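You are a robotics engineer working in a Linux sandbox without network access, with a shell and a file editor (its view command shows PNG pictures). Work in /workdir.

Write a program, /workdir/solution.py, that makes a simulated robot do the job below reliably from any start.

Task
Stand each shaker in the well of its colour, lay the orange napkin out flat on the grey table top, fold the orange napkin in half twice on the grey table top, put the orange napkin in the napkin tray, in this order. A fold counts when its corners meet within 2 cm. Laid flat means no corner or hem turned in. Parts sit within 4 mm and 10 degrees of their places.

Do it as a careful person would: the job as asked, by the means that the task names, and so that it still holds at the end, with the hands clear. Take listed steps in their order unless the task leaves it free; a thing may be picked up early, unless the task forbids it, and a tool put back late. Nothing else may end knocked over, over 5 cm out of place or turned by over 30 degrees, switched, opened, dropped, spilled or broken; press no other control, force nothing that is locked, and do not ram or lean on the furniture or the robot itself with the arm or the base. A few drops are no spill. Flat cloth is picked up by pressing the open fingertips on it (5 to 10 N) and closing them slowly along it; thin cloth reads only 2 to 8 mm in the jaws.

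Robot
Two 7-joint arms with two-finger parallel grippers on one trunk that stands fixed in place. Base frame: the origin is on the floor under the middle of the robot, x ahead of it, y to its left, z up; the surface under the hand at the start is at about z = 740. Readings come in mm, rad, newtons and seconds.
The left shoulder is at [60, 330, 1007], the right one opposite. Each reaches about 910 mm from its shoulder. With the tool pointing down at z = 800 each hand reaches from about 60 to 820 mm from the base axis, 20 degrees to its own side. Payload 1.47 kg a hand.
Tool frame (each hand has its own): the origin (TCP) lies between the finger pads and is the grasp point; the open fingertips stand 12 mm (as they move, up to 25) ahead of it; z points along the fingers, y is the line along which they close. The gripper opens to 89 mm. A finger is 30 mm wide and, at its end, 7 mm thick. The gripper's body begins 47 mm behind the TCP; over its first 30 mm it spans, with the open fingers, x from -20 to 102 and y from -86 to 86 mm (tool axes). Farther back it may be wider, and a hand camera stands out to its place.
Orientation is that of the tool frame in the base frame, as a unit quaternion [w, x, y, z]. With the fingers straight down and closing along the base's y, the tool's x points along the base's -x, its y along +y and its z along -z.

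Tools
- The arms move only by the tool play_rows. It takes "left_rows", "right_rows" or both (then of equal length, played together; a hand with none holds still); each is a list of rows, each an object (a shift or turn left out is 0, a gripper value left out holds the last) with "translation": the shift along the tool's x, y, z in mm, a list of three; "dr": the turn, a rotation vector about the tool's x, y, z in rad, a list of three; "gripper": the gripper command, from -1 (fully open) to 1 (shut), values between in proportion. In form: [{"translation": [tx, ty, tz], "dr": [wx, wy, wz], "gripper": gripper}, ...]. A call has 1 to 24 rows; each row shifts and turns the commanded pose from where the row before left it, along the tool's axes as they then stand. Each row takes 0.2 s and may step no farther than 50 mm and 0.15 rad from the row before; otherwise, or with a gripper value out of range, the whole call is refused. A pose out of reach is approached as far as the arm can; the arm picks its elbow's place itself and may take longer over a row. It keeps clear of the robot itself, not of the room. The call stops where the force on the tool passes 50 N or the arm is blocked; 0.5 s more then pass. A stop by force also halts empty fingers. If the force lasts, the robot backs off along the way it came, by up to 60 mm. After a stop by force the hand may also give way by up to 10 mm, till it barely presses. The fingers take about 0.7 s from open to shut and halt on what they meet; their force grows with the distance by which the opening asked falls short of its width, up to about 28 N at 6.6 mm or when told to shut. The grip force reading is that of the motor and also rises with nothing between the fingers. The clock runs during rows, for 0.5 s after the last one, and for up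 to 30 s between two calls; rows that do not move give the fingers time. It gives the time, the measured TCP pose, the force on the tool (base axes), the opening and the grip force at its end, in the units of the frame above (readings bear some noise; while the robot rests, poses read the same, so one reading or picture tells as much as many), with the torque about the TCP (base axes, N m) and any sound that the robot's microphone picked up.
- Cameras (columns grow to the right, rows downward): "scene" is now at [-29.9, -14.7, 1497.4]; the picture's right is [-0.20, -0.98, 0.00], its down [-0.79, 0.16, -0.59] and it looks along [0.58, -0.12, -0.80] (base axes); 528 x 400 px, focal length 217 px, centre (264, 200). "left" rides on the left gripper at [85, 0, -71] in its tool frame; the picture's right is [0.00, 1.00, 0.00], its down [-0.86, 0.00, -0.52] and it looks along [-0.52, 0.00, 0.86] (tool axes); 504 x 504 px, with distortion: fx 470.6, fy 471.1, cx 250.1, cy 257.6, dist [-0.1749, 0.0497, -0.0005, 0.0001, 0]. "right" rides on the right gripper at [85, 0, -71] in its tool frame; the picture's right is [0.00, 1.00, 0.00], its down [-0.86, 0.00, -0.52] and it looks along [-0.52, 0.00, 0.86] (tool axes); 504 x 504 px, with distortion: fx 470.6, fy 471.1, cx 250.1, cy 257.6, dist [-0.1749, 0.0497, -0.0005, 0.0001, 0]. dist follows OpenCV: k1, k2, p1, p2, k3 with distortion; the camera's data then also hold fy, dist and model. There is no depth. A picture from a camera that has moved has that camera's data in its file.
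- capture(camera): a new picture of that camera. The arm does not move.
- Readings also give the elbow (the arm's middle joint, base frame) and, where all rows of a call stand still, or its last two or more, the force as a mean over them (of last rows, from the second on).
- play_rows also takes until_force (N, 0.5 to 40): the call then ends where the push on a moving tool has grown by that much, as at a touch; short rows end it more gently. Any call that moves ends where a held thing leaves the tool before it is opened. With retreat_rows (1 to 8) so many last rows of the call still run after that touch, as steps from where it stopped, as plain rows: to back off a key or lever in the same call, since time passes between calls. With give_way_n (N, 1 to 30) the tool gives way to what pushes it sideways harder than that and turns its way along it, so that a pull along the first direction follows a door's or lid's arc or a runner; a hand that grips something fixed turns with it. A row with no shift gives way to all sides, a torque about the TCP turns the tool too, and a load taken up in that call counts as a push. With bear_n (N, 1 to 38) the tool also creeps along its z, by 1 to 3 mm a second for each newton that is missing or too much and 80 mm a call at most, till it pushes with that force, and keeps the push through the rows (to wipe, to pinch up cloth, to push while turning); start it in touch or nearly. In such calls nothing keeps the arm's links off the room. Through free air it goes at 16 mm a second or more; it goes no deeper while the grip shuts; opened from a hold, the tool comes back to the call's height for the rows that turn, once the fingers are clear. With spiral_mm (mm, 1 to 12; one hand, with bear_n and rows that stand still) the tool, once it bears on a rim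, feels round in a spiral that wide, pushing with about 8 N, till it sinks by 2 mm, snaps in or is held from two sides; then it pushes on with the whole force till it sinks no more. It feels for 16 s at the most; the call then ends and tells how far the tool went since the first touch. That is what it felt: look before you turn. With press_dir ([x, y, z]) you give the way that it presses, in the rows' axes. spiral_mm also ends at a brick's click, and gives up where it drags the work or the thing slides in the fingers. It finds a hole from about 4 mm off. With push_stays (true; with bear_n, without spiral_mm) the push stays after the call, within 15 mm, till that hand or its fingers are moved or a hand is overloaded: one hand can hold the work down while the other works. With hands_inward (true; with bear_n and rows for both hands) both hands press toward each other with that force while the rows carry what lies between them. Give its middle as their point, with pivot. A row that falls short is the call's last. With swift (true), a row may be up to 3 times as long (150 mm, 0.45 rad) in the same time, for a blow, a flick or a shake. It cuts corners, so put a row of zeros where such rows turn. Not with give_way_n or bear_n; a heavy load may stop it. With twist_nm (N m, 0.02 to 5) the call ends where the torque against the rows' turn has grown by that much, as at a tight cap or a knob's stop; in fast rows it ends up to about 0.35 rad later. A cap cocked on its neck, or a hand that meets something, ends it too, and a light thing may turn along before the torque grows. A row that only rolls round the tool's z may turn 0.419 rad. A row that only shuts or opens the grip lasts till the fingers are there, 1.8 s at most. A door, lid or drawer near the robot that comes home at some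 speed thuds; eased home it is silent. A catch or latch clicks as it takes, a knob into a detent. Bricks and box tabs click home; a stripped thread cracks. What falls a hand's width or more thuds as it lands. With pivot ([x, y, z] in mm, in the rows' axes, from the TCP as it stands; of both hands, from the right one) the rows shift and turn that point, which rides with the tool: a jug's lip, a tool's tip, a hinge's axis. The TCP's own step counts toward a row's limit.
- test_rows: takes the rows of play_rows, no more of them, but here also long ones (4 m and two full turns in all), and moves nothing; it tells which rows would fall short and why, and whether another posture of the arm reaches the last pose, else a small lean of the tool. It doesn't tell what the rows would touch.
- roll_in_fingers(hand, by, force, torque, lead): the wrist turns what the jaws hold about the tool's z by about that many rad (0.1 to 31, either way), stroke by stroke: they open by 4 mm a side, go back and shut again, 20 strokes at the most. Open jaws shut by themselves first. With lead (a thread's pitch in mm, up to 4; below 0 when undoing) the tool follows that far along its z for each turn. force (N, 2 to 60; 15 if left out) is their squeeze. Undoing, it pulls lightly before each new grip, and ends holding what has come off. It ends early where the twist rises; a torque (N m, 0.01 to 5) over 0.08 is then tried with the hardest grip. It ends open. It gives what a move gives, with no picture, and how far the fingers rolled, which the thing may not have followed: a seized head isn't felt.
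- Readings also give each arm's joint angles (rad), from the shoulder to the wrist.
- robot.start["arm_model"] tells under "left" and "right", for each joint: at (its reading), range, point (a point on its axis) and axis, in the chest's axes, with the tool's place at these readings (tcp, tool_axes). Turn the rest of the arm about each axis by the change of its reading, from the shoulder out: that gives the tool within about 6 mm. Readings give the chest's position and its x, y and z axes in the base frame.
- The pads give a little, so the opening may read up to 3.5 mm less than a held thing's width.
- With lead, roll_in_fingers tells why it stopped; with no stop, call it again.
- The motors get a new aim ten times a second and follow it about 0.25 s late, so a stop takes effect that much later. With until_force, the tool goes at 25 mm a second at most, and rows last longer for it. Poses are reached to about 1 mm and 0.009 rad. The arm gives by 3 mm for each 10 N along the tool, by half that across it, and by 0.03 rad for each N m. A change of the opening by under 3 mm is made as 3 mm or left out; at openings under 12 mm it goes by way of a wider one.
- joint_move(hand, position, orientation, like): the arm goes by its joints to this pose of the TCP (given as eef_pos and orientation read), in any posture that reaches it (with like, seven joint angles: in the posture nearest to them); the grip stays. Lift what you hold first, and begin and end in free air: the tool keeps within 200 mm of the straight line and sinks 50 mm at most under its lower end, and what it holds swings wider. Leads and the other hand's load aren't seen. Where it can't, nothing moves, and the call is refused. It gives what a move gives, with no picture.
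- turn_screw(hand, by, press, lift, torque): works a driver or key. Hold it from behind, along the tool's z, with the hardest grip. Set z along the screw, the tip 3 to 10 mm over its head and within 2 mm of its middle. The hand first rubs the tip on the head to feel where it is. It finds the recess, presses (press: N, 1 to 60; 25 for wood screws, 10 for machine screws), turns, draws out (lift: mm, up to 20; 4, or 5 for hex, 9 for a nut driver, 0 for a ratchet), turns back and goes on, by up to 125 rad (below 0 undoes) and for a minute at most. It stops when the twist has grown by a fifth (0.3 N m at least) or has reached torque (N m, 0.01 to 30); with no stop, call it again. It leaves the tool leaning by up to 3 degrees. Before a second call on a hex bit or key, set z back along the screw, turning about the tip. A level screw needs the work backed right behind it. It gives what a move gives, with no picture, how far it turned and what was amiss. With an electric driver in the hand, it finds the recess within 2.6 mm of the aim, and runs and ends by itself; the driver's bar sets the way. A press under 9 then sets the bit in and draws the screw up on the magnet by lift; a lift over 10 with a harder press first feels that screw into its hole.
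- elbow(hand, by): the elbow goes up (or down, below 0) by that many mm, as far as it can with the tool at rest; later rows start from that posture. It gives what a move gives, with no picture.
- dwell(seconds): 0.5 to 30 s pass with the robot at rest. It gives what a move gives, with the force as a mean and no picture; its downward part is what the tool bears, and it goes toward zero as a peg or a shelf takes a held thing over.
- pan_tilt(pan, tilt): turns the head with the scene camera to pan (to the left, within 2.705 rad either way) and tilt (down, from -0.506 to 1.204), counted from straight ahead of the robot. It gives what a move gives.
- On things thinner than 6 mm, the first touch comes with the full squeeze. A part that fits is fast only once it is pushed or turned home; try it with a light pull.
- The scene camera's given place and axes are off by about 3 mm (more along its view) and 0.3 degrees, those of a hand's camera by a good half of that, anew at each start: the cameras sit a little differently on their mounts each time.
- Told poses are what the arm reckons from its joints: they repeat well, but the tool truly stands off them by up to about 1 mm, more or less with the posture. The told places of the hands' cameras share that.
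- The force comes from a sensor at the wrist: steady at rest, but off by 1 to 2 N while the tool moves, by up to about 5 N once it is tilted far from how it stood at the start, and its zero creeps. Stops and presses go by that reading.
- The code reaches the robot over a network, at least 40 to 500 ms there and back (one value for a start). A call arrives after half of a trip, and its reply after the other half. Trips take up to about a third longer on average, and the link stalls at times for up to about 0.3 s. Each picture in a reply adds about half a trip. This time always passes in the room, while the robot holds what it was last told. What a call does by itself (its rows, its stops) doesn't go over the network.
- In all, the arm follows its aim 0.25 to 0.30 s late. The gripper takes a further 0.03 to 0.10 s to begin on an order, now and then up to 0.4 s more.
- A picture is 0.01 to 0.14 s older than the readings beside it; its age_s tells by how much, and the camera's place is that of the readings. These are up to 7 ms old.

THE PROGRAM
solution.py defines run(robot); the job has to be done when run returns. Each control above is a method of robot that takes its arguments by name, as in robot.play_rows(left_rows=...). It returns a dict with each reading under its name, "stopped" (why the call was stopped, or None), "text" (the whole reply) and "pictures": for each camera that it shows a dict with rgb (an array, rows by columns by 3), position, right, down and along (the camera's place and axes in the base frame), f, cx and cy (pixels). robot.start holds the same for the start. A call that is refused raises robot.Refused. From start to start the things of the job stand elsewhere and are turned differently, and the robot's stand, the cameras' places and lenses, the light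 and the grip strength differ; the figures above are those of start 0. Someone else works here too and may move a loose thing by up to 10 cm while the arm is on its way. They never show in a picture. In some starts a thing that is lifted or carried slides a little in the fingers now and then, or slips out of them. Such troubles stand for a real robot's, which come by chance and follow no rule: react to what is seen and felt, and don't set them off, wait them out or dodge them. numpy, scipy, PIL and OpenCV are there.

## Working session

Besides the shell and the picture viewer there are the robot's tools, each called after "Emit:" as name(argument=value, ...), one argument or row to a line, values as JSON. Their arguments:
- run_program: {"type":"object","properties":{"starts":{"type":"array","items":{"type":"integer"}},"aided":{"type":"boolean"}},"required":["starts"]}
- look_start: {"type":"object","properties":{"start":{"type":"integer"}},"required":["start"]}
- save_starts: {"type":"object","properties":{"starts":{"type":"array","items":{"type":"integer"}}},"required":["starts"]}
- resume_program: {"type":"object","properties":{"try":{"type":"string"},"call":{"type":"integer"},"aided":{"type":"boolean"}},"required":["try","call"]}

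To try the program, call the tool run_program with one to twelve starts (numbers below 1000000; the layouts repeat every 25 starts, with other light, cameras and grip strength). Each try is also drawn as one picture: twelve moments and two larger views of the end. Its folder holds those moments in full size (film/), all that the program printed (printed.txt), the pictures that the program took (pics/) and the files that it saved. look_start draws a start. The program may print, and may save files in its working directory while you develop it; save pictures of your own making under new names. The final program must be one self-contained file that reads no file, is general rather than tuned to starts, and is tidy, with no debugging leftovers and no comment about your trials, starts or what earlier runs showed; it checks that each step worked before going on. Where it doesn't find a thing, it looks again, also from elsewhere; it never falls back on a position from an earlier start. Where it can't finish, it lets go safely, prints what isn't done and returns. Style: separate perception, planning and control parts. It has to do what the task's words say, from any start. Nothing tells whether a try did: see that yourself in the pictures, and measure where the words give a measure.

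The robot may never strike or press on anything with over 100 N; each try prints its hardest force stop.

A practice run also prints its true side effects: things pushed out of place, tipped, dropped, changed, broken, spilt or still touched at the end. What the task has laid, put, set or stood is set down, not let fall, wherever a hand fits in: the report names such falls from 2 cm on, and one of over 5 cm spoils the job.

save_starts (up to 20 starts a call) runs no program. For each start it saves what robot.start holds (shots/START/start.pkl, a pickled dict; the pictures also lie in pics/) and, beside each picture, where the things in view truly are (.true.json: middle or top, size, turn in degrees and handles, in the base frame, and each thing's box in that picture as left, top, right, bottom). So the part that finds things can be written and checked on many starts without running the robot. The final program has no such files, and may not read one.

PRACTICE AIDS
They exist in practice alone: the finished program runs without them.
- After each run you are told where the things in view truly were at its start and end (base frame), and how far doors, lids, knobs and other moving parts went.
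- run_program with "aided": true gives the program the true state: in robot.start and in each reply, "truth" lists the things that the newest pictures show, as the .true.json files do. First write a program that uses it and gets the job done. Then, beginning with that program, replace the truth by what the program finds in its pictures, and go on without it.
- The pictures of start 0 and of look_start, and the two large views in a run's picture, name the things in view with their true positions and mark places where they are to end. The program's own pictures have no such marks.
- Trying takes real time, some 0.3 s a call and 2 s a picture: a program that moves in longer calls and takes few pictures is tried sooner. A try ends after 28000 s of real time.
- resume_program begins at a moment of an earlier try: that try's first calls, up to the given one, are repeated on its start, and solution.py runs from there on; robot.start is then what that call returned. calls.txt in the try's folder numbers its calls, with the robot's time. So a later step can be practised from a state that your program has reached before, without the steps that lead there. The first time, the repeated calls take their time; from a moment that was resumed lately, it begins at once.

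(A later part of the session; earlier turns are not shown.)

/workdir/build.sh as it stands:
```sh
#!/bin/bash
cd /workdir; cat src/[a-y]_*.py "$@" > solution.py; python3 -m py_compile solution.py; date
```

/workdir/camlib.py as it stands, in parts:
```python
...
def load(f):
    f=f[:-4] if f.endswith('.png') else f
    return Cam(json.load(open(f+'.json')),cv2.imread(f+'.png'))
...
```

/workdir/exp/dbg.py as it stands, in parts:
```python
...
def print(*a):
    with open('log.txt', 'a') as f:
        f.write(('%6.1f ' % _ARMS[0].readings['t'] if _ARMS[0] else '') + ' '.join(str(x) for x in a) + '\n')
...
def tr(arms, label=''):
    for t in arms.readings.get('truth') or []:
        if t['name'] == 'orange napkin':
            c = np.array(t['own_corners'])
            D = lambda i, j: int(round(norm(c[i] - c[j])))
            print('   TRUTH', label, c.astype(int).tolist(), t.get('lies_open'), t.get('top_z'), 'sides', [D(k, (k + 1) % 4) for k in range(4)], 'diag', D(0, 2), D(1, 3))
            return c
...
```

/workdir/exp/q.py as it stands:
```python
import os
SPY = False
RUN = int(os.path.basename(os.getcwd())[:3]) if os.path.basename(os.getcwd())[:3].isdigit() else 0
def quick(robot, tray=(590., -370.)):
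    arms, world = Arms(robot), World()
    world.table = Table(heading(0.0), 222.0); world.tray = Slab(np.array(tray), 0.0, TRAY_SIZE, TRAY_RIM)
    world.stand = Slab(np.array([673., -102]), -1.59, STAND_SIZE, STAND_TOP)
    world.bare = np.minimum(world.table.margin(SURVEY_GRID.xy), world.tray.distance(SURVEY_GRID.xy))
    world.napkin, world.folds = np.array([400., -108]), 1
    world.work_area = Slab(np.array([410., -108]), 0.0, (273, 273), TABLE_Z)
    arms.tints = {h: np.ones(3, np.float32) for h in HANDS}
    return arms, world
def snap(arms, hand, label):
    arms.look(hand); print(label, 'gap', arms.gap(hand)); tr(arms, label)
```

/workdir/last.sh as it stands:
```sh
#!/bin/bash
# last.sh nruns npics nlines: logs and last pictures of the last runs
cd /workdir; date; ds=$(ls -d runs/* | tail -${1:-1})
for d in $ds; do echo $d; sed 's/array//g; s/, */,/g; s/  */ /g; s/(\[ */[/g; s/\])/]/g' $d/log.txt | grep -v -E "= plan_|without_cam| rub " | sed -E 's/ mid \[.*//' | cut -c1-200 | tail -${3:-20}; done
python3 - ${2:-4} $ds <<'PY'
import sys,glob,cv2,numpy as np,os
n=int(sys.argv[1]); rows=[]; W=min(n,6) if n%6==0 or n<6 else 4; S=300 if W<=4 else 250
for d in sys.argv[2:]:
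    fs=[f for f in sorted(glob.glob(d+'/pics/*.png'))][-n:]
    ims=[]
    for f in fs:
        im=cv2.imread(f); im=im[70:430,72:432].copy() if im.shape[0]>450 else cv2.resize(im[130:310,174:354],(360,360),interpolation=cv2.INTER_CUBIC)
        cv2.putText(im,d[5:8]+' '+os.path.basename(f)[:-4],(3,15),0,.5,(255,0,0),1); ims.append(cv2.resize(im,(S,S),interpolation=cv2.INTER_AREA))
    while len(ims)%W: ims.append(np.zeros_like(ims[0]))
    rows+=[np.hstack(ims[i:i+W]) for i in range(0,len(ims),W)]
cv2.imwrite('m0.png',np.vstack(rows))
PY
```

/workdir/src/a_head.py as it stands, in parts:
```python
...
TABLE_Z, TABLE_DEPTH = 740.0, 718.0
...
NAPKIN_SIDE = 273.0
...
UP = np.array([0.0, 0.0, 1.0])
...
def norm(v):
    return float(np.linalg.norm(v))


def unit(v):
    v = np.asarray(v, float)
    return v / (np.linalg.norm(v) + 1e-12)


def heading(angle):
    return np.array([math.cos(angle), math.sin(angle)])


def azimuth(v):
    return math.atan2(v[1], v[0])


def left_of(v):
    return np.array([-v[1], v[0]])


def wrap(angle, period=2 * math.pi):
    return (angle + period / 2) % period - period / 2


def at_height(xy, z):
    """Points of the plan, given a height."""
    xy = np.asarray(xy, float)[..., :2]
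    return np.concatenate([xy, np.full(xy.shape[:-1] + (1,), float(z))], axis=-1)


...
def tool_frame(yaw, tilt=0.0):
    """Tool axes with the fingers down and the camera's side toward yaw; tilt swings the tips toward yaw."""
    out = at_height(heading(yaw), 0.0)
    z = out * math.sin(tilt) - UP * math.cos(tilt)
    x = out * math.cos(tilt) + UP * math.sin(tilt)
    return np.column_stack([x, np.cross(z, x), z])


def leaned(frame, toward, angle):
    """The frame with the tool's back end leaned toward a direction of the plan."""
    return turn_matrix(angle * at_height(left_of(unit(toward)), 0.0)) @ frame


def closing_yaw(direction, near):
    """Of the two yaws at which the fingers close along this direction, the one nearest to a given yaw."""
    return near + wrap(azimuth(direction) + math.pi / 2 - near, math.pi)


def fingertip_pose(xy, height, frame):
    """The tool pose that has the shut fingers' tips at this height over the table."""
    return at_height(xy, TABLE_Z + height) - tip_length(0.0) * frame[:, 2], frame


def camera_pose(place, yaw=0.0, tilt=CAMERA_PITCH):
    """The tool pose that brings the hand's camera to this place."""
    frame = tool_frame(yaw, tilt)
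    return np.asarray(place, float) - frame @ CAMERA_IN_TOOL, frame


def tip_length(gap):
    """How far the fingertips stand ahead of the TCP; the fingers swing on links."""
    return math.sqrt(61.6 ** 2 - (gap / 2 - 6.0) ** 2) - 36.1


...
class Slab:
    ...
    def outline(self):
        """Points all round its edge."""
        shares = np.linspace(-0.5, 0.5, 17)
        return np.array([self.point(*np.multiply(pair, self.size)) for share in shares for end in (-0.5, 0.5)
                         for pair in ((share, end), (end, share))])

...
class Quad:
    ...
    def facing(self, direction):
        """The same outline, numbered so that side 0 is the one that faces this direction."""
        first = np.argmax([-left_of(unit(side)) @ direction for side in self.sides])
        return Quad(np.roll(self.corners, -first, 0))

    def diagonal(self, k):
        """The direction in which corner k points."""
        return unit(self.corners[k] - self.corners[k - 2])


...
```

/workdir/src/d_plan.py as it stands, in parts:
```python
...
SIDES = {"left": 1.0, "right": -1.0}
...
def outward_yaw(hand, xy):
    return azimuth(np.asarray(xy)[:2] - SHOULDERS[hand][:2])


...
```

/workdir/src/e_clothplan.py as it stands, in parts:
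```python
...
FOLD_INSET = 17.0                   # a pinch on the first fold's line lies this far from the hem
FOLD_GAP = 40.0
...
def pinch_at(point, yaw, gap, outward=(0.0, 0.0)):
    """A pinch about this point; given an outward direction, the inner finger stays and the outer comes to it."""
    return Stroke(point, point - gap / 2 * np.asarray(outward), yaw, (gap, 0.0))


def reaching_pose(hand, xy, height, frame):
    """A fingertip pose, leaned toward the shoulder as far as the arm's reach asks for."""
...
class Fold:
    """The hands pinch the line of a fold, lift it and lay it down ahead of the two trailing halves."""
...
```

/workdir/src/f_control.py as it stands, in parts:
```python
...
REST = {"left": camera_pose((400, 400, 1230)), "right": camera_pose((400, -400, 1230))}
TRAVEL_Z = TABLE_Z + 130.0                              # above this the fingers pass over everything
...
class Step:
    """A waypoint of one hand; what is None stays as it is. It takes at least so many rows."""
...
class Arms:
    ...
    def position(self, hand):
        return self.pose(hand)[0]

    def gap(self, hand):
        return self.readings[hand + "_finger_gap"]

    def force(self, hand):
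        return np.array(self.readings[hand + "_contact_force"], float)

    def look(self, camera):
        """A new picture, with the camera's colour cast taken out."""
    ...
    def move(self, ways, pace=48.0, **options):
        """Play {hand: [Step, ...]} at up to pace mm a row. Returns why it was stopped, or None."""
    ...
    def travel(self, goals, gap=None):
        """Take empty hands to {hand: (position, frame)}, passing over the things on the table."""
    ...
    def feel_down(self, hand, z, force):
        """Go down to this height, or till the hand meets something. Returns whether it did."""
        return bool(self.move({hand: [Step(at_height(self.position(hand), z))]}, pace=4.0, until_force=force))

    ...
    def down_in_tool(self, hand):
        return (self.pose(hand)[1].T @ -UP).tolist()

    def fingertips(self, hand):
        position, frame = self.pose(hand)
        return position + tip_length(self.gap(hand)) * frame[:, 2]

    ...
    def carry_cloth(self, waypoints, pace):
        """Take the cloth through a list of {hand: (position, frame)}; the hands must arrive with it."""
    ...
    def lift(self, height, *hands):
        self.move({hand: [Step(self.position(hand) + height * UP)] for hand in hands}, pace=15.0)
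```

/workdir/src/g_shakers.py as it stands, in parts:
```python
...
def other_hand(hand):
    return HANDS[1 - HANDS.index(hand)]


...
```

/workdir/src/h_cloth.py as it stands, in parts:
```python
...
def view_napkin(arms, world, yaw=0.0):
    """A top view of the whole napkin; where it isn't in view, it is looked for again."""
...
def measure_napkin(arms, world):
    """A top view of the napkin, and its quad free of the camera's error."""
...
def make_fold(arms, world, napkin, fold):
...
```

View /workdir/runs/042_start2/film.png

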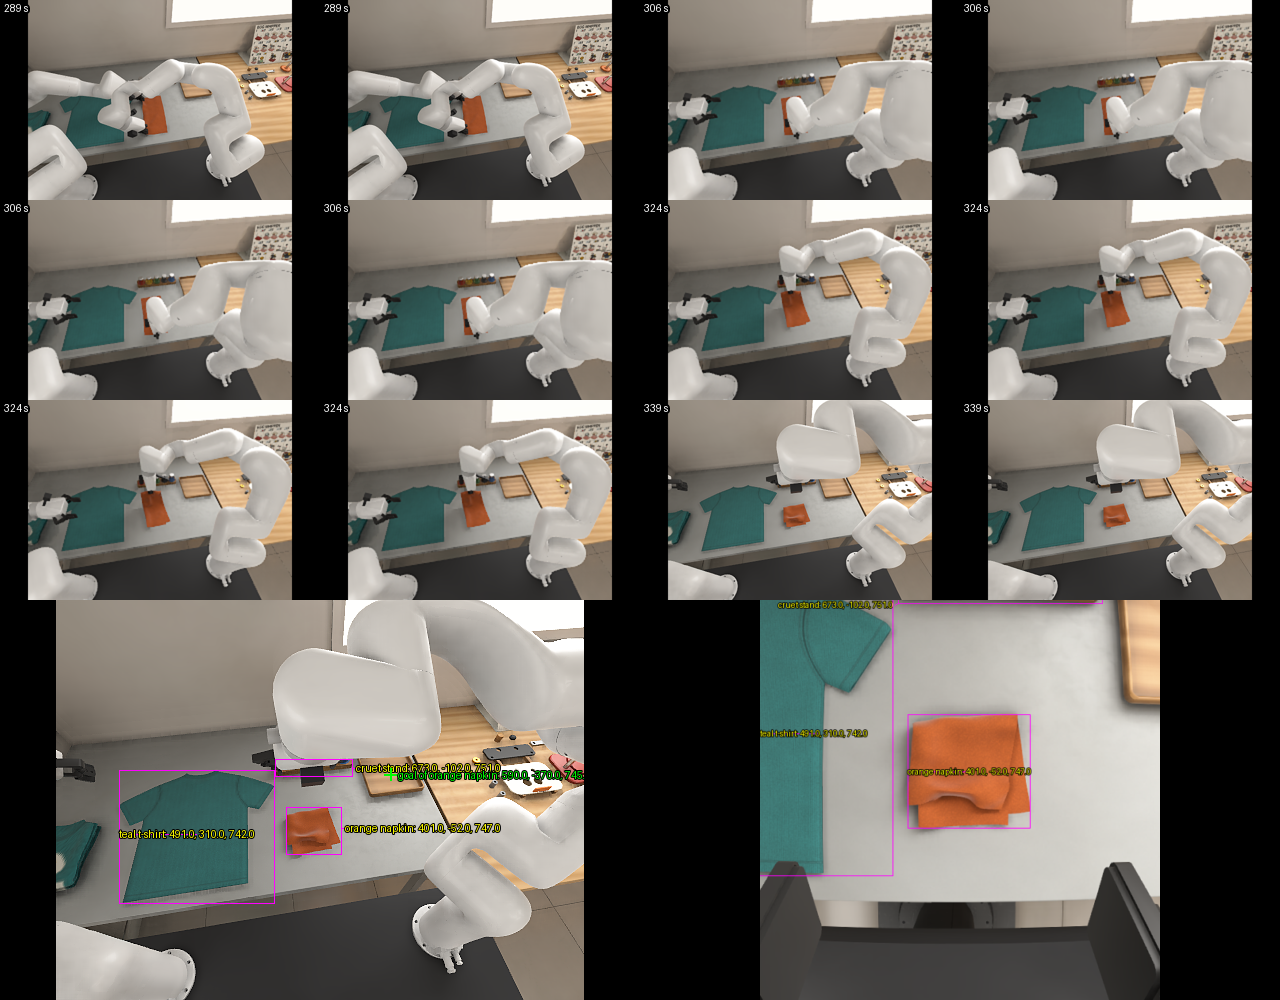

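```bash
cd /workdir && cat > exp/e22.py <<'E'
def cs(arms):
    return np.array([t['own_corners'] for t in arms.readings['truth'] if t['name'] == 'orange napkin'][0])
def s1(arms, hand, label, cam=None):
    arms.look(cam or hand); print(label, 'call', arms.calls, arms.fingertips(hand), arms.gap(hand), arms.force(hand)); tr(arms, label)
def first(arms, world, over=24.0, y=-110.0, side=-1.0, far='left'):
    napkin, quad = measure_napkin(arms, world)
    a, b, c, d = quad.facing(-heading(0.0)).corners
    near = other_hand(far)
    ends = {far: (c + d) / 2, near: (a + b) / 2}
    along = unit(ends[far] - ends[near]); lead = side * left_of(along)
    pinches = {h: pinch_at(e - (1 if h == far else -1) * FOLD_INSET * along, azimuth(along), FOLD_GAP) for h, e in ends.items()}
    make_fold(arms, world, napkin, Fold(pinches, lead, np.array([221 - over + 136.5, y]), wrap(side * math.pi / 2 - azimuth(lead)), 0.6))
def second(arms, world, h='right', lean=0.65, gap=60.0, end_lean=0.7):
    napkin, quad = measure_napkin(arms, world)
    a, b, c, d = quad.facing(-heading(0.0)).corners
    along = unit(c + d - a - b); far = (c + d) / 2
    edge = far - along * (far[0] - 221.0) / along[0]
    yaw = closing_yaw(along, outward_yaw(h, edge))
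    F = lambda l: leaned(tool_frame(yaw), along, l)
    up = at_height(along, 0) * math.cos(lean) + UP * math.sin(lean)
    def lower(s, z, g):
        f = F(-lean)
        return Step(at_height(edge + s * along, TABLE_Z + z) + g / 2 * up - tip_length(g) * f[:, 2], f, g)
    o = other_hand(h)
    arms.travel({o: REST[o], h: (lower(-45, 90, gap).position, F(-lean))}, gap)
    try: arms.travel({o: camera_pose((330, 330 * SIDES[o] + edge[1], 960), -1.57 * SIDES[o], 1.5)}, 89.0)
    except Trouble as t: print(t)
    s1(arms, h, 'above'); arms.look(o)
    arms.move({h: [lower(-45, -8, gap), lower(-32, -24, gap), lower(-9, -22, gap), Step(rows=2)]}, pace=15.0, )
    s1(arms, h, 'under'); arms.look(o)
    arms.move({h: [lower(-8, -12, 45), lower(-7, -2, 30), lower(-6, 5, 15), lower(-6, 7, 8), lower(-6, 8, 0), Step(rows=3)]}, pace=6.0)
    s1(arms, h, 'shut'); arms.look(o)
    tip = arms.fingertips(h)[:2]
    depth = NAPKIN_SIDE - (far - tip) @ along - 2
    R = NAPKIN_SIDE / 2 - depth
    mid = far - NAPKIN_SIDE / 2 * along
    print('depth', depth)
    way = [{h: fingertip_pose(mid + u * R * along, max(v * R, 14.0), F(l))} for u, v, l in ((-0.75, 0.4, -0.5), (-0.35, 0.75, -0.3), (0.05, 0.92, 0.0), (0.45, 0.7, 0.3), (0.8, 0.38, 0.55), (1.0, 0.0, end_lean))]
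    arms.carry_cloth(way[:3], 14.0); s1(arms, h, 'top'); arms.look(o)
    arms.carry_cloth(way[3:], 14.0); s1(arms, h, 'laid'); arms.look(o)
    end = mid + R * along
    arms.move({h: [Step(gap=16.0), Step(rows=2), Step(*fingertip_pose(end + 30 * along, 24.0, F(end_lean))), Step(*fingertip_pose(end + 40 * along, 60.0, F(end_lean)))]}, pace=10.0)
    s1(arms, h, 'left', o)
    print('CALL', arms.calls)
    world.napkin, world.folds = far - 68 * along, 2
    view_napkin(arms, world)
def run(robot):
    arms, world = quick(robot)
    world.folds = 0; world.napkin = np.array([400., -90])
    first(arms, world)
    print('CALL', arms.calls)
    second(arms, world)
E
./build.sh exp/dbg.py exp/q.py exp/e22.py
```

```text
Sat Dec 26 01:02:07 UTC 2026
```

Emit:
resume_program(
  try="014_start2",
  call=140,
  aided=true,
)

```text
start 2: the program crashed; ended at 354 s after 48 calls; force stops 0; side effects: none; picture: runs/043_start2/film.png
truly, at the start (base frame, mm): cruet stand middle [673.0, -102.0, 751.0], turned -91.0 degrees; paprika shaker middle [475.0, 7.0, 772.0], turned -10.0 degrees; garlic shaker middle [466.0, -67.0, 772.0], turned 72.0 degrees; parsley shaker middle [473.0, -139.0, 772.0], turned -88.0 degrees; pepper shaker middle [772.0, -175.0, 772.0], turned 21.0 degrees; sea salt shaker middle [578.0, -206.0, 772.0], turned -91.0 degrees; orange napkin middle [344.0, -351.0, 756.0], its own corners [[287.0, -282.0, 742.0], [277.0, -430.0, 743.0], [402.0, -436.0, 741.0], [391.0, -257.0, 741.0]], 36% lying open; grey table top top [580.0, 175.0, 740.0], turned 90.0 degrees; napkin tray top [590.0, -370.0, 745.0], turned -90.0 degrees; napkin tray middle [590.0, -370.0, 752.0], turned -90.0 degrees; teal t-shirt middle [491.0, 310.0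, 742.0], its own corners (two of the hem, then the upper outer ends) [[259.0, 144.0, 742.0], [259.0, 477.0, 742.0], [606.0, 563.0, 743.0], [606.0, 58.0, 743.0]], the middle of its top edge [694.0, 310.0, 742.0], 100% lying open
truly, at the end (base frame, mm): cruet stand middle [673.0, -102.0, 751.0], turned -91.0 degrees; paprika shaker middle [675.0, 10.0, 780.0], turned 11.0 degrees; orange napkin middle [330.0, -61.0, 742.0], its own corners [[197.0, 3.0, 722.0], [206.0, -31.0, 721.0], [466.0, 1.0, 741.0], [464.0, 10.0, 744.0]], 49% lying open; grey table top top [580.0, 175.0, 740.0], turned 90.0 degrees; napkin tray top [590.0, -370.0, 745.0], turned -90.0 degrees; teal t-shirt middle [491.0, 310.0, 742.0], its own corners (two of the hem, then the upper outer ends) [[259.0, 144.0, 742.0], [259.0, 477.0, 742.0], [606.0, 563.0, 743.0], [606.0, 58.0, 743.0]], the middle of its top edge [694.0, 310.0, 742.0], 100% lying open; napkin tray middle [590.0, -370.0, 752.0], turned -90.0 degrees
Traceback (most recent call last):
  File "solution.py", line 2159, in run
    second(arms, world)
    ~~~~~~^^^^^^^^^^^^^
  File "solution.py", line 2146, in second
    arms.carry_cloth(way[:3], 14.0); s1(arms, h, 'top'); arms.look(o)
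    ~~~~~~~~~~~~~~~~^^^^^^^^^^^^^^^
  File "solution.py", line 2084, in _cc2
    _cc1(self, waypoints, pace)
    ~~~~^^^^^^^^^^^^^^^^^^^^^^^
  File "solution.py", line 2078, in _cc
    try: _cc0(self, waypoints, pace)
         ~~~~^^^^^^^^^^^^^^^^^^^^^^^
  File "solution.py", line 1470, in carry_cloth
    raise Trouble(f"the napkin has slipped from the {hand} hand")
<run_path>.Trouble: the napkin has slipped from the right hand
```

```bash
cd /workdir && ./last.sh 1 18 50; tail -5 $(ls -d runs/* | tail -1)/printed.txt
```

```text
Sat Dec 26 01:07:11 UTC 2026
runs/043_start2
 255.3 n0255.png area 0.982 len [273.1 274. 263.1 269.4] gaps [6.7 1.9 1. 3.2] rag 4.6 rum 0
 255.3 TRUTH [[252,53,741],[262,-211,745],[529,-211,741],[519,62,744]] 0.98 750.0 sides [264,267,273,267] diag 383 375
 259.9 n0259.png area 0.982 len [273.3 273.8 262.9 269.4] gaps [6.9 2.3 0.8 3.6] rag 4.8 rum 0
 259.9 TRUTH [[252,53,741],[262,-211,745],[529,-211,741],[519,62,744]] 0.98 750.0 sides [264,267,273,267] diag 383 375
 259.9 > make_fold call 4 []
 280.2 carry ('l',[-0.4,0.7,-4.8],2.0) ('r',[-0.1,-0.2,-3.4],2.0)
 285.8 SHORT ["right hand out of reach,approached as far as the arm can: row 20 (row 20: the arm would meet the robot's body; short by 3.0 mm and 0.017 rad)"]
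 285.8 carry ('l',[-0.2,-0.5,-0.1],2.0) ('r',[-0.1,0.9,2.2],2.0)
 287.8 SHORT ["right hand out of reach,approached as far as the arm can: row 4 (row 4: the arm would meet the robot's body; short by 8.0 mm and 0.0 rad)"]
 287.8 CALL 13
 289.1 SHORT ["right hand out of reach,approached as far as the arm can: row 1 (row 1: the arm would meet the robot's body; short by 33.0 mm and 0.0 rad)"]
 290.2 SHORT ["right hand out of reach,approached as far as the arm can: row 1 (row 1: the arm would meet the robot's body; short by 40.0 mm and 0.0 rad)"]
 291.8 SHORT ["right hand out of reach,approached as far as the arm can: row 1 (row 1: the arm would meet the robot's body; short by 33.0 mm and 0.0 rad)"]
 299.5 SHORT ["right hand out of reach,approached as far as the arm can: row 1 (row 1: the arm would meet the robot's body; short by 40.0 mm and 0.0 rad)"]
 311.9 = find_tray Slab(centre=[591.,-366.],yaw=0.0,size=(196.0,196.0),top=764.0)
 311.9 = survey []
 320.0 n0320.png area 0.485 len [265.9 136.9 268.8 131.8] gaps [1.3 1.5 2.8 5.4] rag 3.7 rum 120
 320.0 TRUTH [[197,4,726],[203,-30,724],[466,1,741],[465,10,744]] 0.5 769.0 sides [35,265,10,269] diag 269 266
 324.6 n0324.png area 0.481 len [268.1 134.7 268.5 131.1] gaps [3.9 1. 2.3 8.8] rag 6.7 rum 227
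 324.6 TRUTH [[197,4,726],[203,-30,724],[466,1,741],[465,10,744]] 0.5 769.0 sides [35,265,10,269] diag 269 266
 330.4 SHORT ["left hand out of reach,approached as far as the arm can: row 8 (row 8: the arm would meet the robot's body; short by 25.0 mm and 0.14 rad)"]
 339.0 above call 39 [198.7 -56.5 848.3] 60.0 [ 0.1 0.3 -0.4]
 339.0 TRUTH above [[197,4,726],[203,-30,724],[466,1,741],[465,10,744]] 0.5 769.0 sides [35,265,10,269] diag 269 266
 342.5 SHORT ["right hand out of reach,approached as far as the arm can: row 7 (row 7: the arm would meet the robot's body; short by 14.0 mm and 0.0 rad)"]
 342.5 under call 42 [200.1 -56.1 765.7] 60.0 [-0.5 0.5 -0.6]
 342.5 TRUTH under [[197,4,726],[203,-30,724],[466,1,741],[465,10,744]] 0.5 769.0 sides [35,265,10,269] diag 269 266
 349.3 shut call 45 [214.5 -56. 747.9] 0.0 [-0.1 0.5 -0.8]
 349.3 TRUTH shut [[197,3,722],[206,-31,721],[466,1,741],[464,10,744]] 0.49 768.0 sides [35,263,10,268] diag 270 262
 349.3 depth 19.67859146378342
 354.1 carry ('r',[0. ,-0.2,-0.4],0.0)
    try: _cc0(self, waypoints, pace)
         ~~~~^^^^^^^^^^^^^^^^^^^^^^^
  File "solution.py", line 1470, in carry_cloth
    raise Trouble(f"the napkin has slipped from the {hand} hand")
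<run_path>.Trouble: the napkin has slipped from the right hand
```

View /workdir/m0.png

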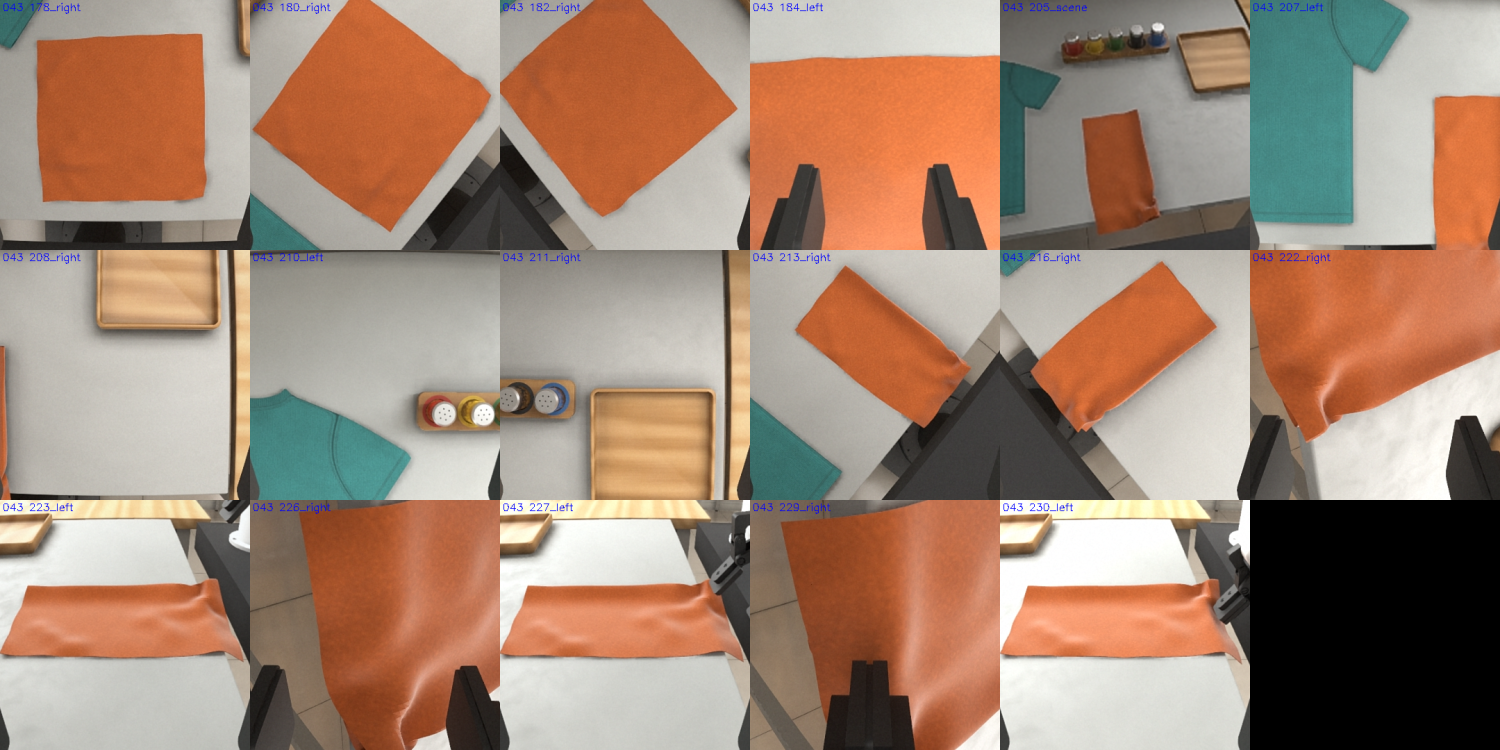

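```bash
cd /workdir && cat > exp/q2.py <<'E'
def cs(arms):
    return np.array([t['own_corners'] for t in arms.readings['truth'] if t['name'] == 'orange napkin'][0])
def s1(arms, hand, label, cam=None):
    arms.look(cam or hand); print(label, 'call', arms.calls, arms.fingertips(hand), arms.gap(hand), arms.force(hand)); tr(arms, label)
def sweep(arms, hand, edge, outward, yaw, depth=52.0, beyond=6.0, alpha=0.035, force=10.0):
    gap = depth + beyond
    frame = leaned(tool_frame(yaw), outward, alpha)
    start = edge + (beyond - gap / 2) * outward
    arms.travel({hand: (at_height(start, TRAVEL_Z - 40), frame)}, gap)
    arms.move({hand: [Step(*fingertip_pose(start, 13.0, frame)), Step(rows=2)]})
    arms.feel_down(hand, TABLE_Z + 10, 3.0)
    p = arms.position(hand); n = 10
    arms.move({hand: [Step(rows=4), *(Step(p + at_height(-outward * gap / 2 * k / n, 0.02 * k), gap=gap * (1 - k / n)) for k in range(1, n + 1)), Step(rows=4)]}, bear_n=force, press_dir=arms.down_in_tool(hand))
    s1(arms, hand, 'swept')
def second(arms, world, ahead, h='right', depth=46.0, end_lean=0.5, across=0.0, spy=None, **kw):
    napkin, quad = measure_napkin(arms, world)
    a, b, c, d = quad.facing(-ahead).corners
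    along = unit(c + d - a - b); far = (c + d) / 2 + across * left_of(along); near = (a + b) / 2 + across * left_of(along)
    yaw = closing_yaw(along, outward_yaw(h, near))
    F = lambda l: leaned(tool_frame(yaw), along, l)
    o = other_hand(h)
    arms.travel({o: REST[o], h: (at_height(near, TRAVEL_Z), F(0))}, 52.0)
    if spy:
        try: arms.travel({o: spy}, 89.0)
        except Trouble as t: print(t)
    look = lambda: arms.look(o) if spy else None
    sweep(arms, h, near, -along, yaw, depth, **kw); look()
    mid = (far + near) / 2
    R = norm(far - near) / 2 - depth
    way = [{h: fingertip_pose(mid + u * R * along, max(v * R, 14.0), F(l * end_lean))} for u, v, l in ((-0.75, 0.35, 0), (-0.35, 0.75, 0), (0.05, 0.95, 0.2), (0.45, 0.75, 0.5), (0.8, 0.42, 0.8), (1.0, 0.0, 1))]
    arms.carry_cloth(way[:3], 14.0); s1(arms, h, 'top'); look()
    arms.carry_cloth(way[3:], 14.0); s1(arms, h, 'laid'); look()
    end = mid + R * along
    back = -at_height(along, 0) * math.cos(end_lean) + UP * math.sin(end_lean)
    def lower(s, z, g):
        f = F(end_lean)
        return Step(at_height(end + s * along, TABLE_Z + z) + g / 2 * back - tip_length(g) * f[:, 2], f, g)
    arms.move({h: [lower(3 * k, 14 + k, 11.0 * k) for k in range(1, 6)] + [Step(rows=3)]}, pace=10.0)
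    s1(arms, h, 'opened'); look()
    arms.move({h: [lower(depth + 20, 24, 55), lower(depth + 30, 60, 55)]}, pace=10.0)
    look()
    print('CALL', arms.calls)
    world.napkin, world.folds = far - 68 * along, 2
    view_napkin(arms, world)
E
cat > exp/e23.py <<'E'
def run(robot):
    arms, world = quick(robot)
    world.napkin = np.array([410., -108])
    second(arms, world, heading(math.pi / 2))
E
./build.sh exp/dbg.py exp/q.py exp/q2.py exp/e23.py
```

```text
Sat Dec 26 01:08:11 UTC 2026
```

Emit:
resume_program(
  try="030_start2",
  call=165,
  aided=true,
)

```text
start 2: the program ran to its end; ended at 358 s after 19 calls; force stops 0; side effects: none; picture: runs/044_start2/film.png
truly, at the start (base frame, mm): cruet stand middle [673.0, -102.0, 751.0], turned -91.0 degrees; paprika shaker middle [475.0, 7.0, 772.0], turned -10.0 degrees; garlic shaker middle [466.0, -67.0, 772.0], turned 72.0 degrees; parsley shaker middle [473.0, -139.0, 772.0], turned -88.0 degrees; pepper shaker middle [772.0, -175.0, 772.0], turned 21.0 degrees; sea salt shaker middle [578.0, -206.0, 772.0], turned -91.0 degrees; orange napkin middle [344.0, -351.0, 756.0], its own corners [[287.0, -282.0, 742.0], [277.0, -430.0, 743.0], [402.0, -436.0, 741.0], [391.0, -257.0, 741.0]], 36% lying open; grey table top top [580.0, 175.0, 740.0], turned 90.0 degrees; napkin tray top [590.0, -370.0, 745.0], turned -90.0 degrees; napkin tray middle [590.0, -370.0, 752.0], turned -90.0 degrees; teal t-shirt middle [491.0, 310.0, 742.0], its own corners (two of the hem, then the upper outer ends) [[259.0, 144.0, 742.0], [259.0, 477.0, 742.0], [606.0, 563.0, 743.0], [606.0, 58.0, 743.0]], the middle of its top edge [694.0, 310.0, 742.0], 100% lying open
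truly, at the end (base frame, mm): cruet stand middle [673.0, -102.0, 751.0], turned -91.0 degrees; garlic shaker middle [674.0, -47.0, 780.0], turned 94.0 degrees; parsley shaker middle [673.0, -103.0, 780.0], turned -43.0 degrees; pepper shaker middle [673.0, -158.0, 780.0], turned 75.0 degrees; sea salt shaker middle [671.0, -214.0, 780.0], turned -34.0 degrees; orange napkin middle [410.0, -32.0, 744.0], its own corners [[348.0, 42.0, 742.0], [351.0, 23.0, 747.0], [352.0, 21.0, 754.0], [348.0, 40.0, 741.0]], 27% lying open; grey table top top [580.0, 175.0, 740.0], turned 90.0 degrees; napkin tray top [590.0, -370.0, 745.0], turned -90.0 degrees; teal t-shirt middle [491.0, 310.0, 742.0], its own corners (two of the hem, then the upper outer ends) [[259.0, 144.0, 742.0], [259.0, 477.0, 742.0], [606.0, 563.0, 743.0], [606.0, 58.0, 743.0]], the middle of its top edge [694.0, 310.0, 742.0], 100% lying open
```

```bash
cd /workdir && ./last.sh 1 6 50; tail -5 $(ls -d runs/* | tail -1)/printed.txt
```

```text
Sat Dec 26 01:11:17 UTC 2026
runs/044_start2
 323.2 n0323.png area 0.505 len [137.3 277. 134.6 271.8] gaps [6.8 0.4 0.4 0. ] rag 5.4 rum 0
 323.2 TRUTH [[345,28,741],[348,-241,746],[349,-248,741],[346,25,741]] 0.5 754.0 sides [269,9,273,3] diag 276 266
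 327.8 n0327.png area 0.503 len [136.9 276.5 134.4 271.8] gaps [6.8 0.7 0.5 0.4] rag 5.4 rum 0
 327.8 TRUTH [[345,28,741],[348,-241,746],[349,-248,741],[346,25,741]] 0.5 754.0 sides [269,9,273,3] diag 276 266
 341.1 swept call 10 [ 413.5 -200.7 740.3] 6.8 [-0.8 -1.1 8.4]
 341.1 TRUTH swept [[346,29,741],[360,-223,761],[362,-228,742],[347,26,741]] 0.46 769.0 sides [253,20,254,3] diag 257 250
 344.7 carry ('r',[-0.4,0.5,-4.6],6.0)
 344.7 top call 12 [ 412. -104.1 821.8] 6.0 [-0.3 0.6 -0.8]
 344.7 TRUTH top [[347,41,741],[361,-130,836],[365,-134,821],[348,38,741]] 0.32 844.0 sides [196,16,190,3] diag 193 193
 348.4 carry ('r',[-0.7,-0.5,0.2],4.4)
 348.4 laid call 14 [412.5 -18.7 754.1] 4.4 [-0.1 0.5 0.6]
 348.4 TRUTH laid [[348,42,741],[356,-31,774],[357,-40,761],[348,39,741]] 0.27 774.0 sides [81,16,82,3] diag 85 78
 351.5 opened call 16 [412.8 -26.6 771.6] 54.8 [-0.5 0.3 -0.8]
 351.5 TRUTH opened [[348,42,741],[350,-5,775],[351,-19,774],[348,39,741]] 0.27 778.0 sides [58,14,67,3] diag 69 56
 354.9 CALL 17
 357.6 n0357.png area 0.256 len [137.6 139.3 134.1 137.7] gaps [4.5 1.6 0.6 0.7] rag 3.4 rum 2266
 357.6 TRUTH [[348,42,742],[351,23,747],[352,21,754],[348,40,741]] 0.27 759.0 sides [20,7,23,2] diag 25 18
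```

View /workdir/m0.png

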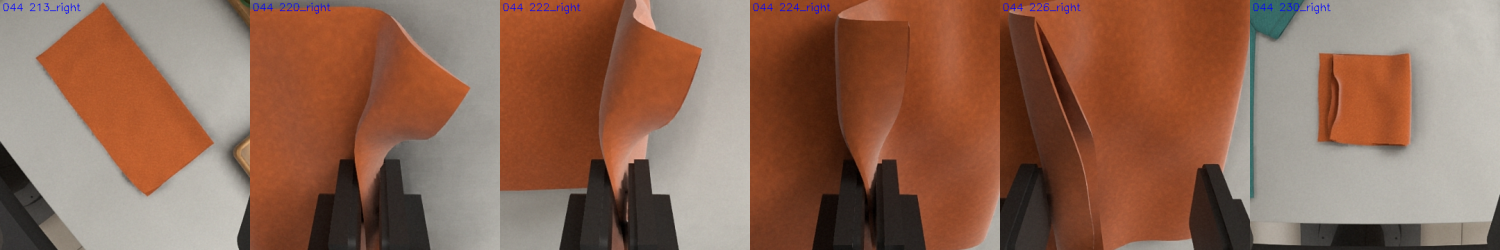

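```bash
cd /workdir && cat >> exp/q2.py <<'E'
def tray_move(arms, world, h='right', depth=30.0, lift=False, way=((250, 30), (170, 48), (110, 48), (50, 32), (0, 12))):
    napkin = view_napkin(arms, world)
    k = np.argmax([napkin.quad.diagonal(k) @ (1, -1) for k in range(4)])
    out = napkin.quad.diagonal(k)
    tip = napkin.outline[np.argmax(napkin.outline @ out)]
    tip = napkin.quad.corners[k] + out * ((tip - napkin.quad.corners[k]) @ out)
    yaw = closing_yaw(out, outward_yaw(h, tip))
    sweep(arms, h, tip, out, yaw, depth, alpha=0.06, force=8.0)
    p = arms.fingertips(h)[:2]
    ahead = heading(-math.pi / 4); f = tool_frame(closing_yaw(ahead, yaw))
    end = world.tray.centre + ((p - napkin.quad.centre) @ out) * ahead
    print('end', end)
    P = lambda xy, z: {h: reaching_pose(h, xy, z, f)}
    if lift:
        arms.carry_cloth([P(p - 20 * out, 60), P(p - 50 * out, 130), P(p - 50 * out, 200), P(end - 150 * ahead, 200)], 20.0); s1(arms, h, 'hang')
        arms.carry_cloth([P(end - 160 * ahead, 165), P(end - 100 * ahead, 135), P(end - 50 * ahead, 90), P(end - 15 * ahead, 45), P(end, 12)], 16.0)
    else:
        arms.carry_cloth([P(p, 14.0), P(end - way[0][0] * ahead, way[0][1])], 16.0); s1(arms, h, 'before')
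        arms.carry_cloth([P(end - b * ahead, z) for b, z in way[1:]], 16.0)
    s1(arms, h, 'in')
    arms.move({h: [Step(gap=20.0), Step(gap=44.0), Step(rows=2)]})
    arms.lift(60.0, h)
    world.napkin = world.tray.centre
    view_napkin(arms, world)
E
cat > exp/e24.py <<'E'
def run(robot):
    arms, world = quick(robot)
    world.napkin, world.folds = np.array([410., -30]), 2
    tray_move(arms, world, lift=RUN % 2 == 0)
E
./build.sh exp/dbg.py exp/q.py exp/q2.py exp/e24.py; tail -4 runs/044*/calls.txt
```

```text
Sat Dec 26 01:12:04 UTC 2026
181 351.8 s capture
182 354.9 s play_rows
183 357.6 s play_rows
184 358.0 s capture
```

Emit:
resume_program(
  try="044_start2",
  call=183,
  aided=true,
)

```text
start 2: the program ran to its end; ended at 388 s after 15 calls; force stops 0; side effects: none; picture: runs/045_start2/film.png
truly, at the start (base frame, mm): cruet stand middle [673.0, -102.0, 751.0], turned -91.0 degrees; paprika shaker middle [475.0, 7.0, 772.0], turned -10.0 degrees; garlic shaker middle [466.0, -67.0, 772.0], turned 72.0 degrees; parsley shaker middle [473.0, -139.0, 772.0], turned -88.0 degrees; pepper shaker middle [772.0, -175.0, 772.0], turned 21.0 degrees; sea salt shaker middle [578.0, -206.0, 772.0], turned -91.0 degrees; orange napkin middle [344.0, -351.0, 756.0], its own corners [[287.0, -282.0, 742.0], [277.0, -430.0, 743.0], [402.0, -436.0, 741.0], [391.0, -257.0, 741.0]], 36% lying open; grey table top top [580.0, 175.0, 740.0], turned 90.0 degrees; napkin tray top [590.0, -370.0, 745.0], turned -90.0 degrees; napkin tray middle [590.0, -370.0, 752.0], turned -90.0 degrees; teal t-shirt middle [491.0, 310.0, 742.0], its own corners (two of the hem, then the upper outer ends) [[259.0, 144.0, 742.0], [259.0, 477.0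, 742.0], [606.0, 563.0, 743.0], [606.0, 58.0, 743.0]], the middle of its top edge [694.0, 310.0, 742.0], 100% lying open
truly, at the end (base frame, mm): cruet stand middle [673.0, -102.0, 751.0], turned -91.0 degrees; paprika shaker middle [675.0, 10.0, 780.0], turned 11.0 degrees; garlic shaker middle [674.0, -47.0, 780.0], turned 94.0 degrees; parsley shaker middle [673.0, -103.0, 780.0], turned -43.0 degrees; pepper shaker middle [673.0, -158.0, 780.0], turned 75.0 degrees; sea salt shaker middle [671.0, -214.0, 780.0], turned -34.0 degrees; orange napkin middle [572.0, -388.0, 749.0], its own corners [[500.0, -333.0, 766.0], [503.0, -357.0, 755.0], [503.0, -356.0, 762.0], [499.0, -335.0, 766.0]], 27% lying open; grey table top top [580.0, 175.0, 740.0], turned 90.0 degrees; napkin tray top [590.0, -370.0, 745.0], turned -90.0 degrees; napkin tray middle [590.0, -370.0, 752.0], turned -90.0 degrees; teal t-shirt middle [491.0, 310.0, 742.0], its own corners (two of the hem, then the upper outer ends) [[259.0, 144.0, 742.0], [259.0, 477.0, 742.0], [606.0, 563.0, 743.0], [606.0, 58.0, 743.0]], the middle of its top edge [694.0, 310.0, 742.0], 100% lying open
```

Emit:
resume_program(
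  try="044_start2",
  call=183,
  aided=true,
)

```text
start 2: the program ran to its end; ended at 393 s after 16 calls; force stops 0; side effects: none; picture: runs/046_start2/film.png
truly, at the start (base frame, mm): cruet stand middle [673.0, -102.0, 751.0], turned -91.0 degrees; paprika shaker middle [475.0, 7.0, 772.0], turned -10.0 degrees; garlic shaker middle [466.0, -67.0, 772.0], turned 72.0 degrees; parsley shaker middle [473.0, -139.0, 772.0], turned -88.0 degrees; pepper shaker middle [772.0, -175.0, 772.0], turned 21.0 degrees; sea salt shaker middle [578.0, -206.0, 772.0], turned -91.0 degrees; orange napkin middle [344.0, -351.0, 756.0], its own corners [[287.0, -282.0, 742.0], [277.0, -430.0, 743.0], [402.0, -436.0, 741.0], [391.0, -257.0, 741.0]], 36% lying open; grey table top top [580.0, 175.0, 740.0], turned 90.0 degrees; napkin tray top [590.0, -370.0, 745.0], turned -90.0 degrees; napkin tray middle [590.0, -370.0, 752.0], turned -90.0 degrees; teal t-shirt middle [491.0, 310.0, 742.0], its own corners (two of the hem, then the upper outer ends) [[259.0, 144.0, 742.0], [259.0, 477.0, 742.0], [606.0, 563.0, 743.0], [606.0, 58.0, 743.0]], the middle of its top edge [694.0, 310.0, 742.0], 100% lying open
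truly, at the end (base frame, mm): cruet stand middle [673.0, -102.0, 751.0], turned -91.0 degrees; paprika shaker middle [675.0, 10.0, 780.0], turned 11.0 degrees; garlic shaker middle [674.0, -47.0, 780.0], turned 94.0 degrees; parsley shaker middle [673.0, -103.0, 780.0], turned -43.0 degrees; pepper shaker middle [673.0, -158.0, 780.0], turned 75.0 degrees; sea salt shaker middle [671.0, -214.0, 780.0], turned -34.0 degrees; orange napkin middle [573.0, -397.0, 758.0], its own corners [[499.0, -338.0, 752.0], [507.0, -372.0, 752.0], [514.0, -336.0, 746.0], [543.0, -342.0, 746.0]], 20% lying open; grey table top top [580.0, 175.0, 740.0], turned 90.0 degrees; napkin tray top [590.0, -370.0, 745.0], turned -90.0 degrees; napkin tray middle [590.0, -370.0, 752.0], turned -90.0 degrees; teal t-shirt middle [491.0, 310.0, 742.0], its own corners (two of the hem, then the upper outer ends) [[259.0, 144.0, 742.0], [259.0, 477.0, 742.0], [606.0, 563.0, 743.0], [606.0, 58.0, 743.0]], the middle of its top edge [694.0, 310.0, 742.0], 100% lying open
```

```bash
cd /workdir && ./last.sh 2 5 50; tail -5 $(ls -d runs/* | tail -1)/printed.txt
```

```text
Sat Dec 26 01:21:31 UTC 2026
runs/045_start2
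 359.2 n0359.png area 0.256 len [138.3 139.6 133.4 137.7] gaps [4.9 1.9 0.1 0.6] rag 3.6 rum 2309
 359.2 TRUTH [[348,42,742],[351,23,747],[352,21,754],[348,40,741]] 0.27 759.0 sides [20,7,23,2] diag 25 18
 370.9 swept call 7 [460. -74.2 741.6] 2.8 [ 0.4 -0.6 6.7]
 370.9 TRUTH swept [[345,34,741],[349,12,746],[349,11,754],[346,31,741]] 0.25 759.0 sides [23,8,24,3] diag 27 20
 370.9 end [ 637.4 -417.4]
 374.8 carry ('r',[-1.9,0.2,-3.6],2.8)
 374.8 before call 9 [ 458.6 -240.5 766.3] 2.8 [-0.8 0.9 -0.5]
 374.8 TRUTH before [[360,-125,742],[361,-148,746],[360,-149,753],[360,-127,741]] 0.26 782.0 sides [23,7,25,2] diag 26 22
 379.8 carry ('r',[0.4,0.5,0.8],2.8)
 379.8 in call 11 [ 637.9 -417. 752.7] 2.8 [-1.2 1.1 0.3]
 379.8 TRUTH in [[500,-334,766],[504,-358,755],[504,-357,762],[499,-336,766]] 0.26 771.0 sides [27,7,22,2] diag 24 25
 386.9 n0386.png area 0.265 len [140.2 143.9 135.6 144.4] gaps [9.8 9.4 4.9 5.2] rag 7.4 rum 1923
 386.9 TRUTH [[500,-333,766],[503,-357,755],[503,-356,762],[499,-335,766]] 0.27 772.0 sides [27,7,22,2] diag 24 25
runs/046_start2
 359.2 n0359.png area 0.256 len [138.1 139.6 133.4 137.7] gaps [4.9 1.9 0.5 1. ] rag 3.7 rum 2351
 359.2 TRUTH [[348,42,742],[351,23,747],[352,21,754],[348,40,741]] 0.27 759.0 sides [20,7,23,2] diag 25 18
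 371.0 swept call 7 [460.4 -74.3 741.5] 2.8 [-0.7 -0.7 8.8]
 371.0 TRUTH swept [[344,33,741],[347,12,746],[348,11,753],[345,31,741]] 0.24 758.0 sides [22,7,24,2] diag 25 20
 371.0 end [ 637.7 -417.7]
 378.7 carry ('r',[0.7,-0.3,-5.5],2.8)
 378.7 hang call 10 [ 532.2 -311.8 934.4] 2.8 [-0.4 0.4 -0.9]
 378.7 TRUTH hang [[490,-326,763],[485,-314,799],[479,-296,799],[501,-348,767]] 0.12 950.0 sides [38,19,65,25] diag 48 49
 384.0 carry ('r',[0.9,-0.2,4.9],3.2)
 384.0 in call 12 [ 638.7 -417.9 756.8] 3.2 [-0.2 1. 5.9]
 384.0 TRUTH in [[499,-338,753],[512,-370,756],[522,-338,746],[544,-342,745]] 0.18 805.0 sides [35,35,22,46] diag 24 44
 392.4 n0392.png area 0.203 len [155.6 116.1 126. 114.4] gaps [ 6. 22. 1.9 7.8] rag 13.0 rum 2590
 392.4 TRUTH [[499,-338,752],[507,-372,752],[514,-336,746],[543,-342,746]] 0.2 786.0 sides [35,37,30,45] diag 16 47
```

View /workdir/m0.png

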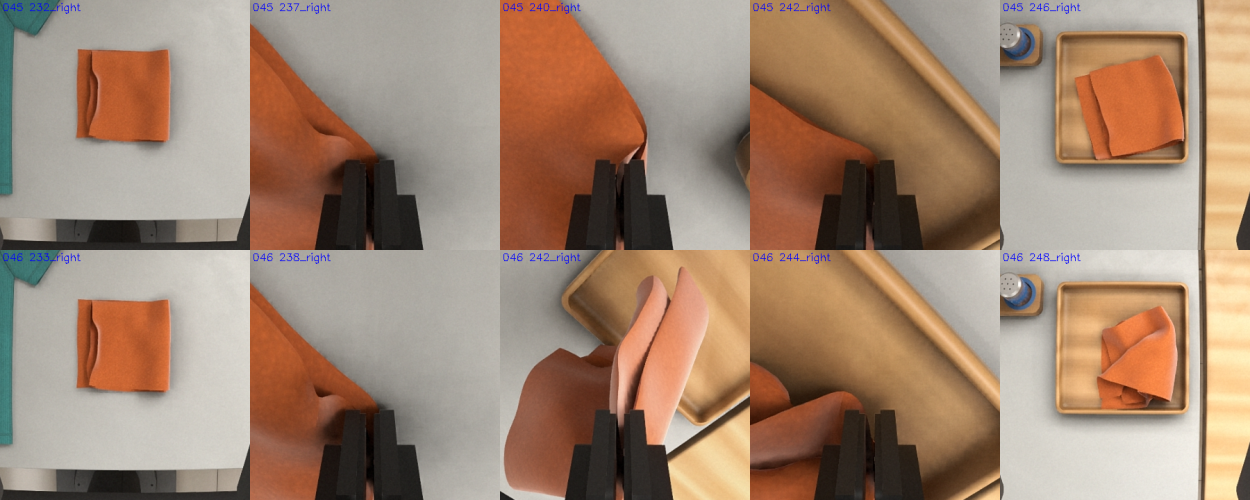

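```bash
cd /workdir && cp -r src src_bak5 && cat ed.py && ls shots | head -40 | tr '\n' ' ' && python3 - <<'E'
import json,glob
for s in range(25):
    T={}
    for f in glob.glob(f'shots/{s}/pics/*.true.json'):
        d=json.load(open(f)); d=d if isinstance(d,list) else d.get('things',d)
        for t in d: T.setdefault(t['name']+('T' if 'top' in t and 'middle' not in t else ''),t)
    g=lambda n,k: [round(v) for v in T[n][k][:2]] if n in T else None
    tn=lambda n: [v for k,v in T[n].items() if 'turn' in k][0] if n in T else None
    print(s,'table',g('grey table topT','top'),'tray',g('napkin tray','middle'),tn('napkin tray'),'stand',g('cruet stand','middle'),tn('cruet stand'),'nap',g('orange napkin','middle'),'shirt',g('teal t-shirt','middle'))
E
```

```text
def sub(p, a, b, n=1):
    s=open(p).read(); assert s.count(a)>=1, (p,a); open(p,'w').write(s.replace(a,b) if n==0 else s.replace(a,b,n))
def between(p, a, b, new):
    s=open(p).read(); i=s.index(a); j=s.index(b,i) if b else len(s); open(p,'w').write(s[:i]+new+s[j:])
H,B,C,D,E,F,G,K=['/workdir/src/'+n for n in 'a_head.py b_percep.py c_napkin.py d_plan.py e_clothplan.py f_control.py g_shakers.py h_cloth.py'.split()]
0 1 10 11 12 13 14 15 16 17 18 19 2 20 21 22 23 24 3 4 5 6 7 8 9 Traceback (most recent call last):
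  File "<stdin>", line 9, in <module>
  File "<stdin>", line 7, in <lambda>
KeyError: 'middle'
```

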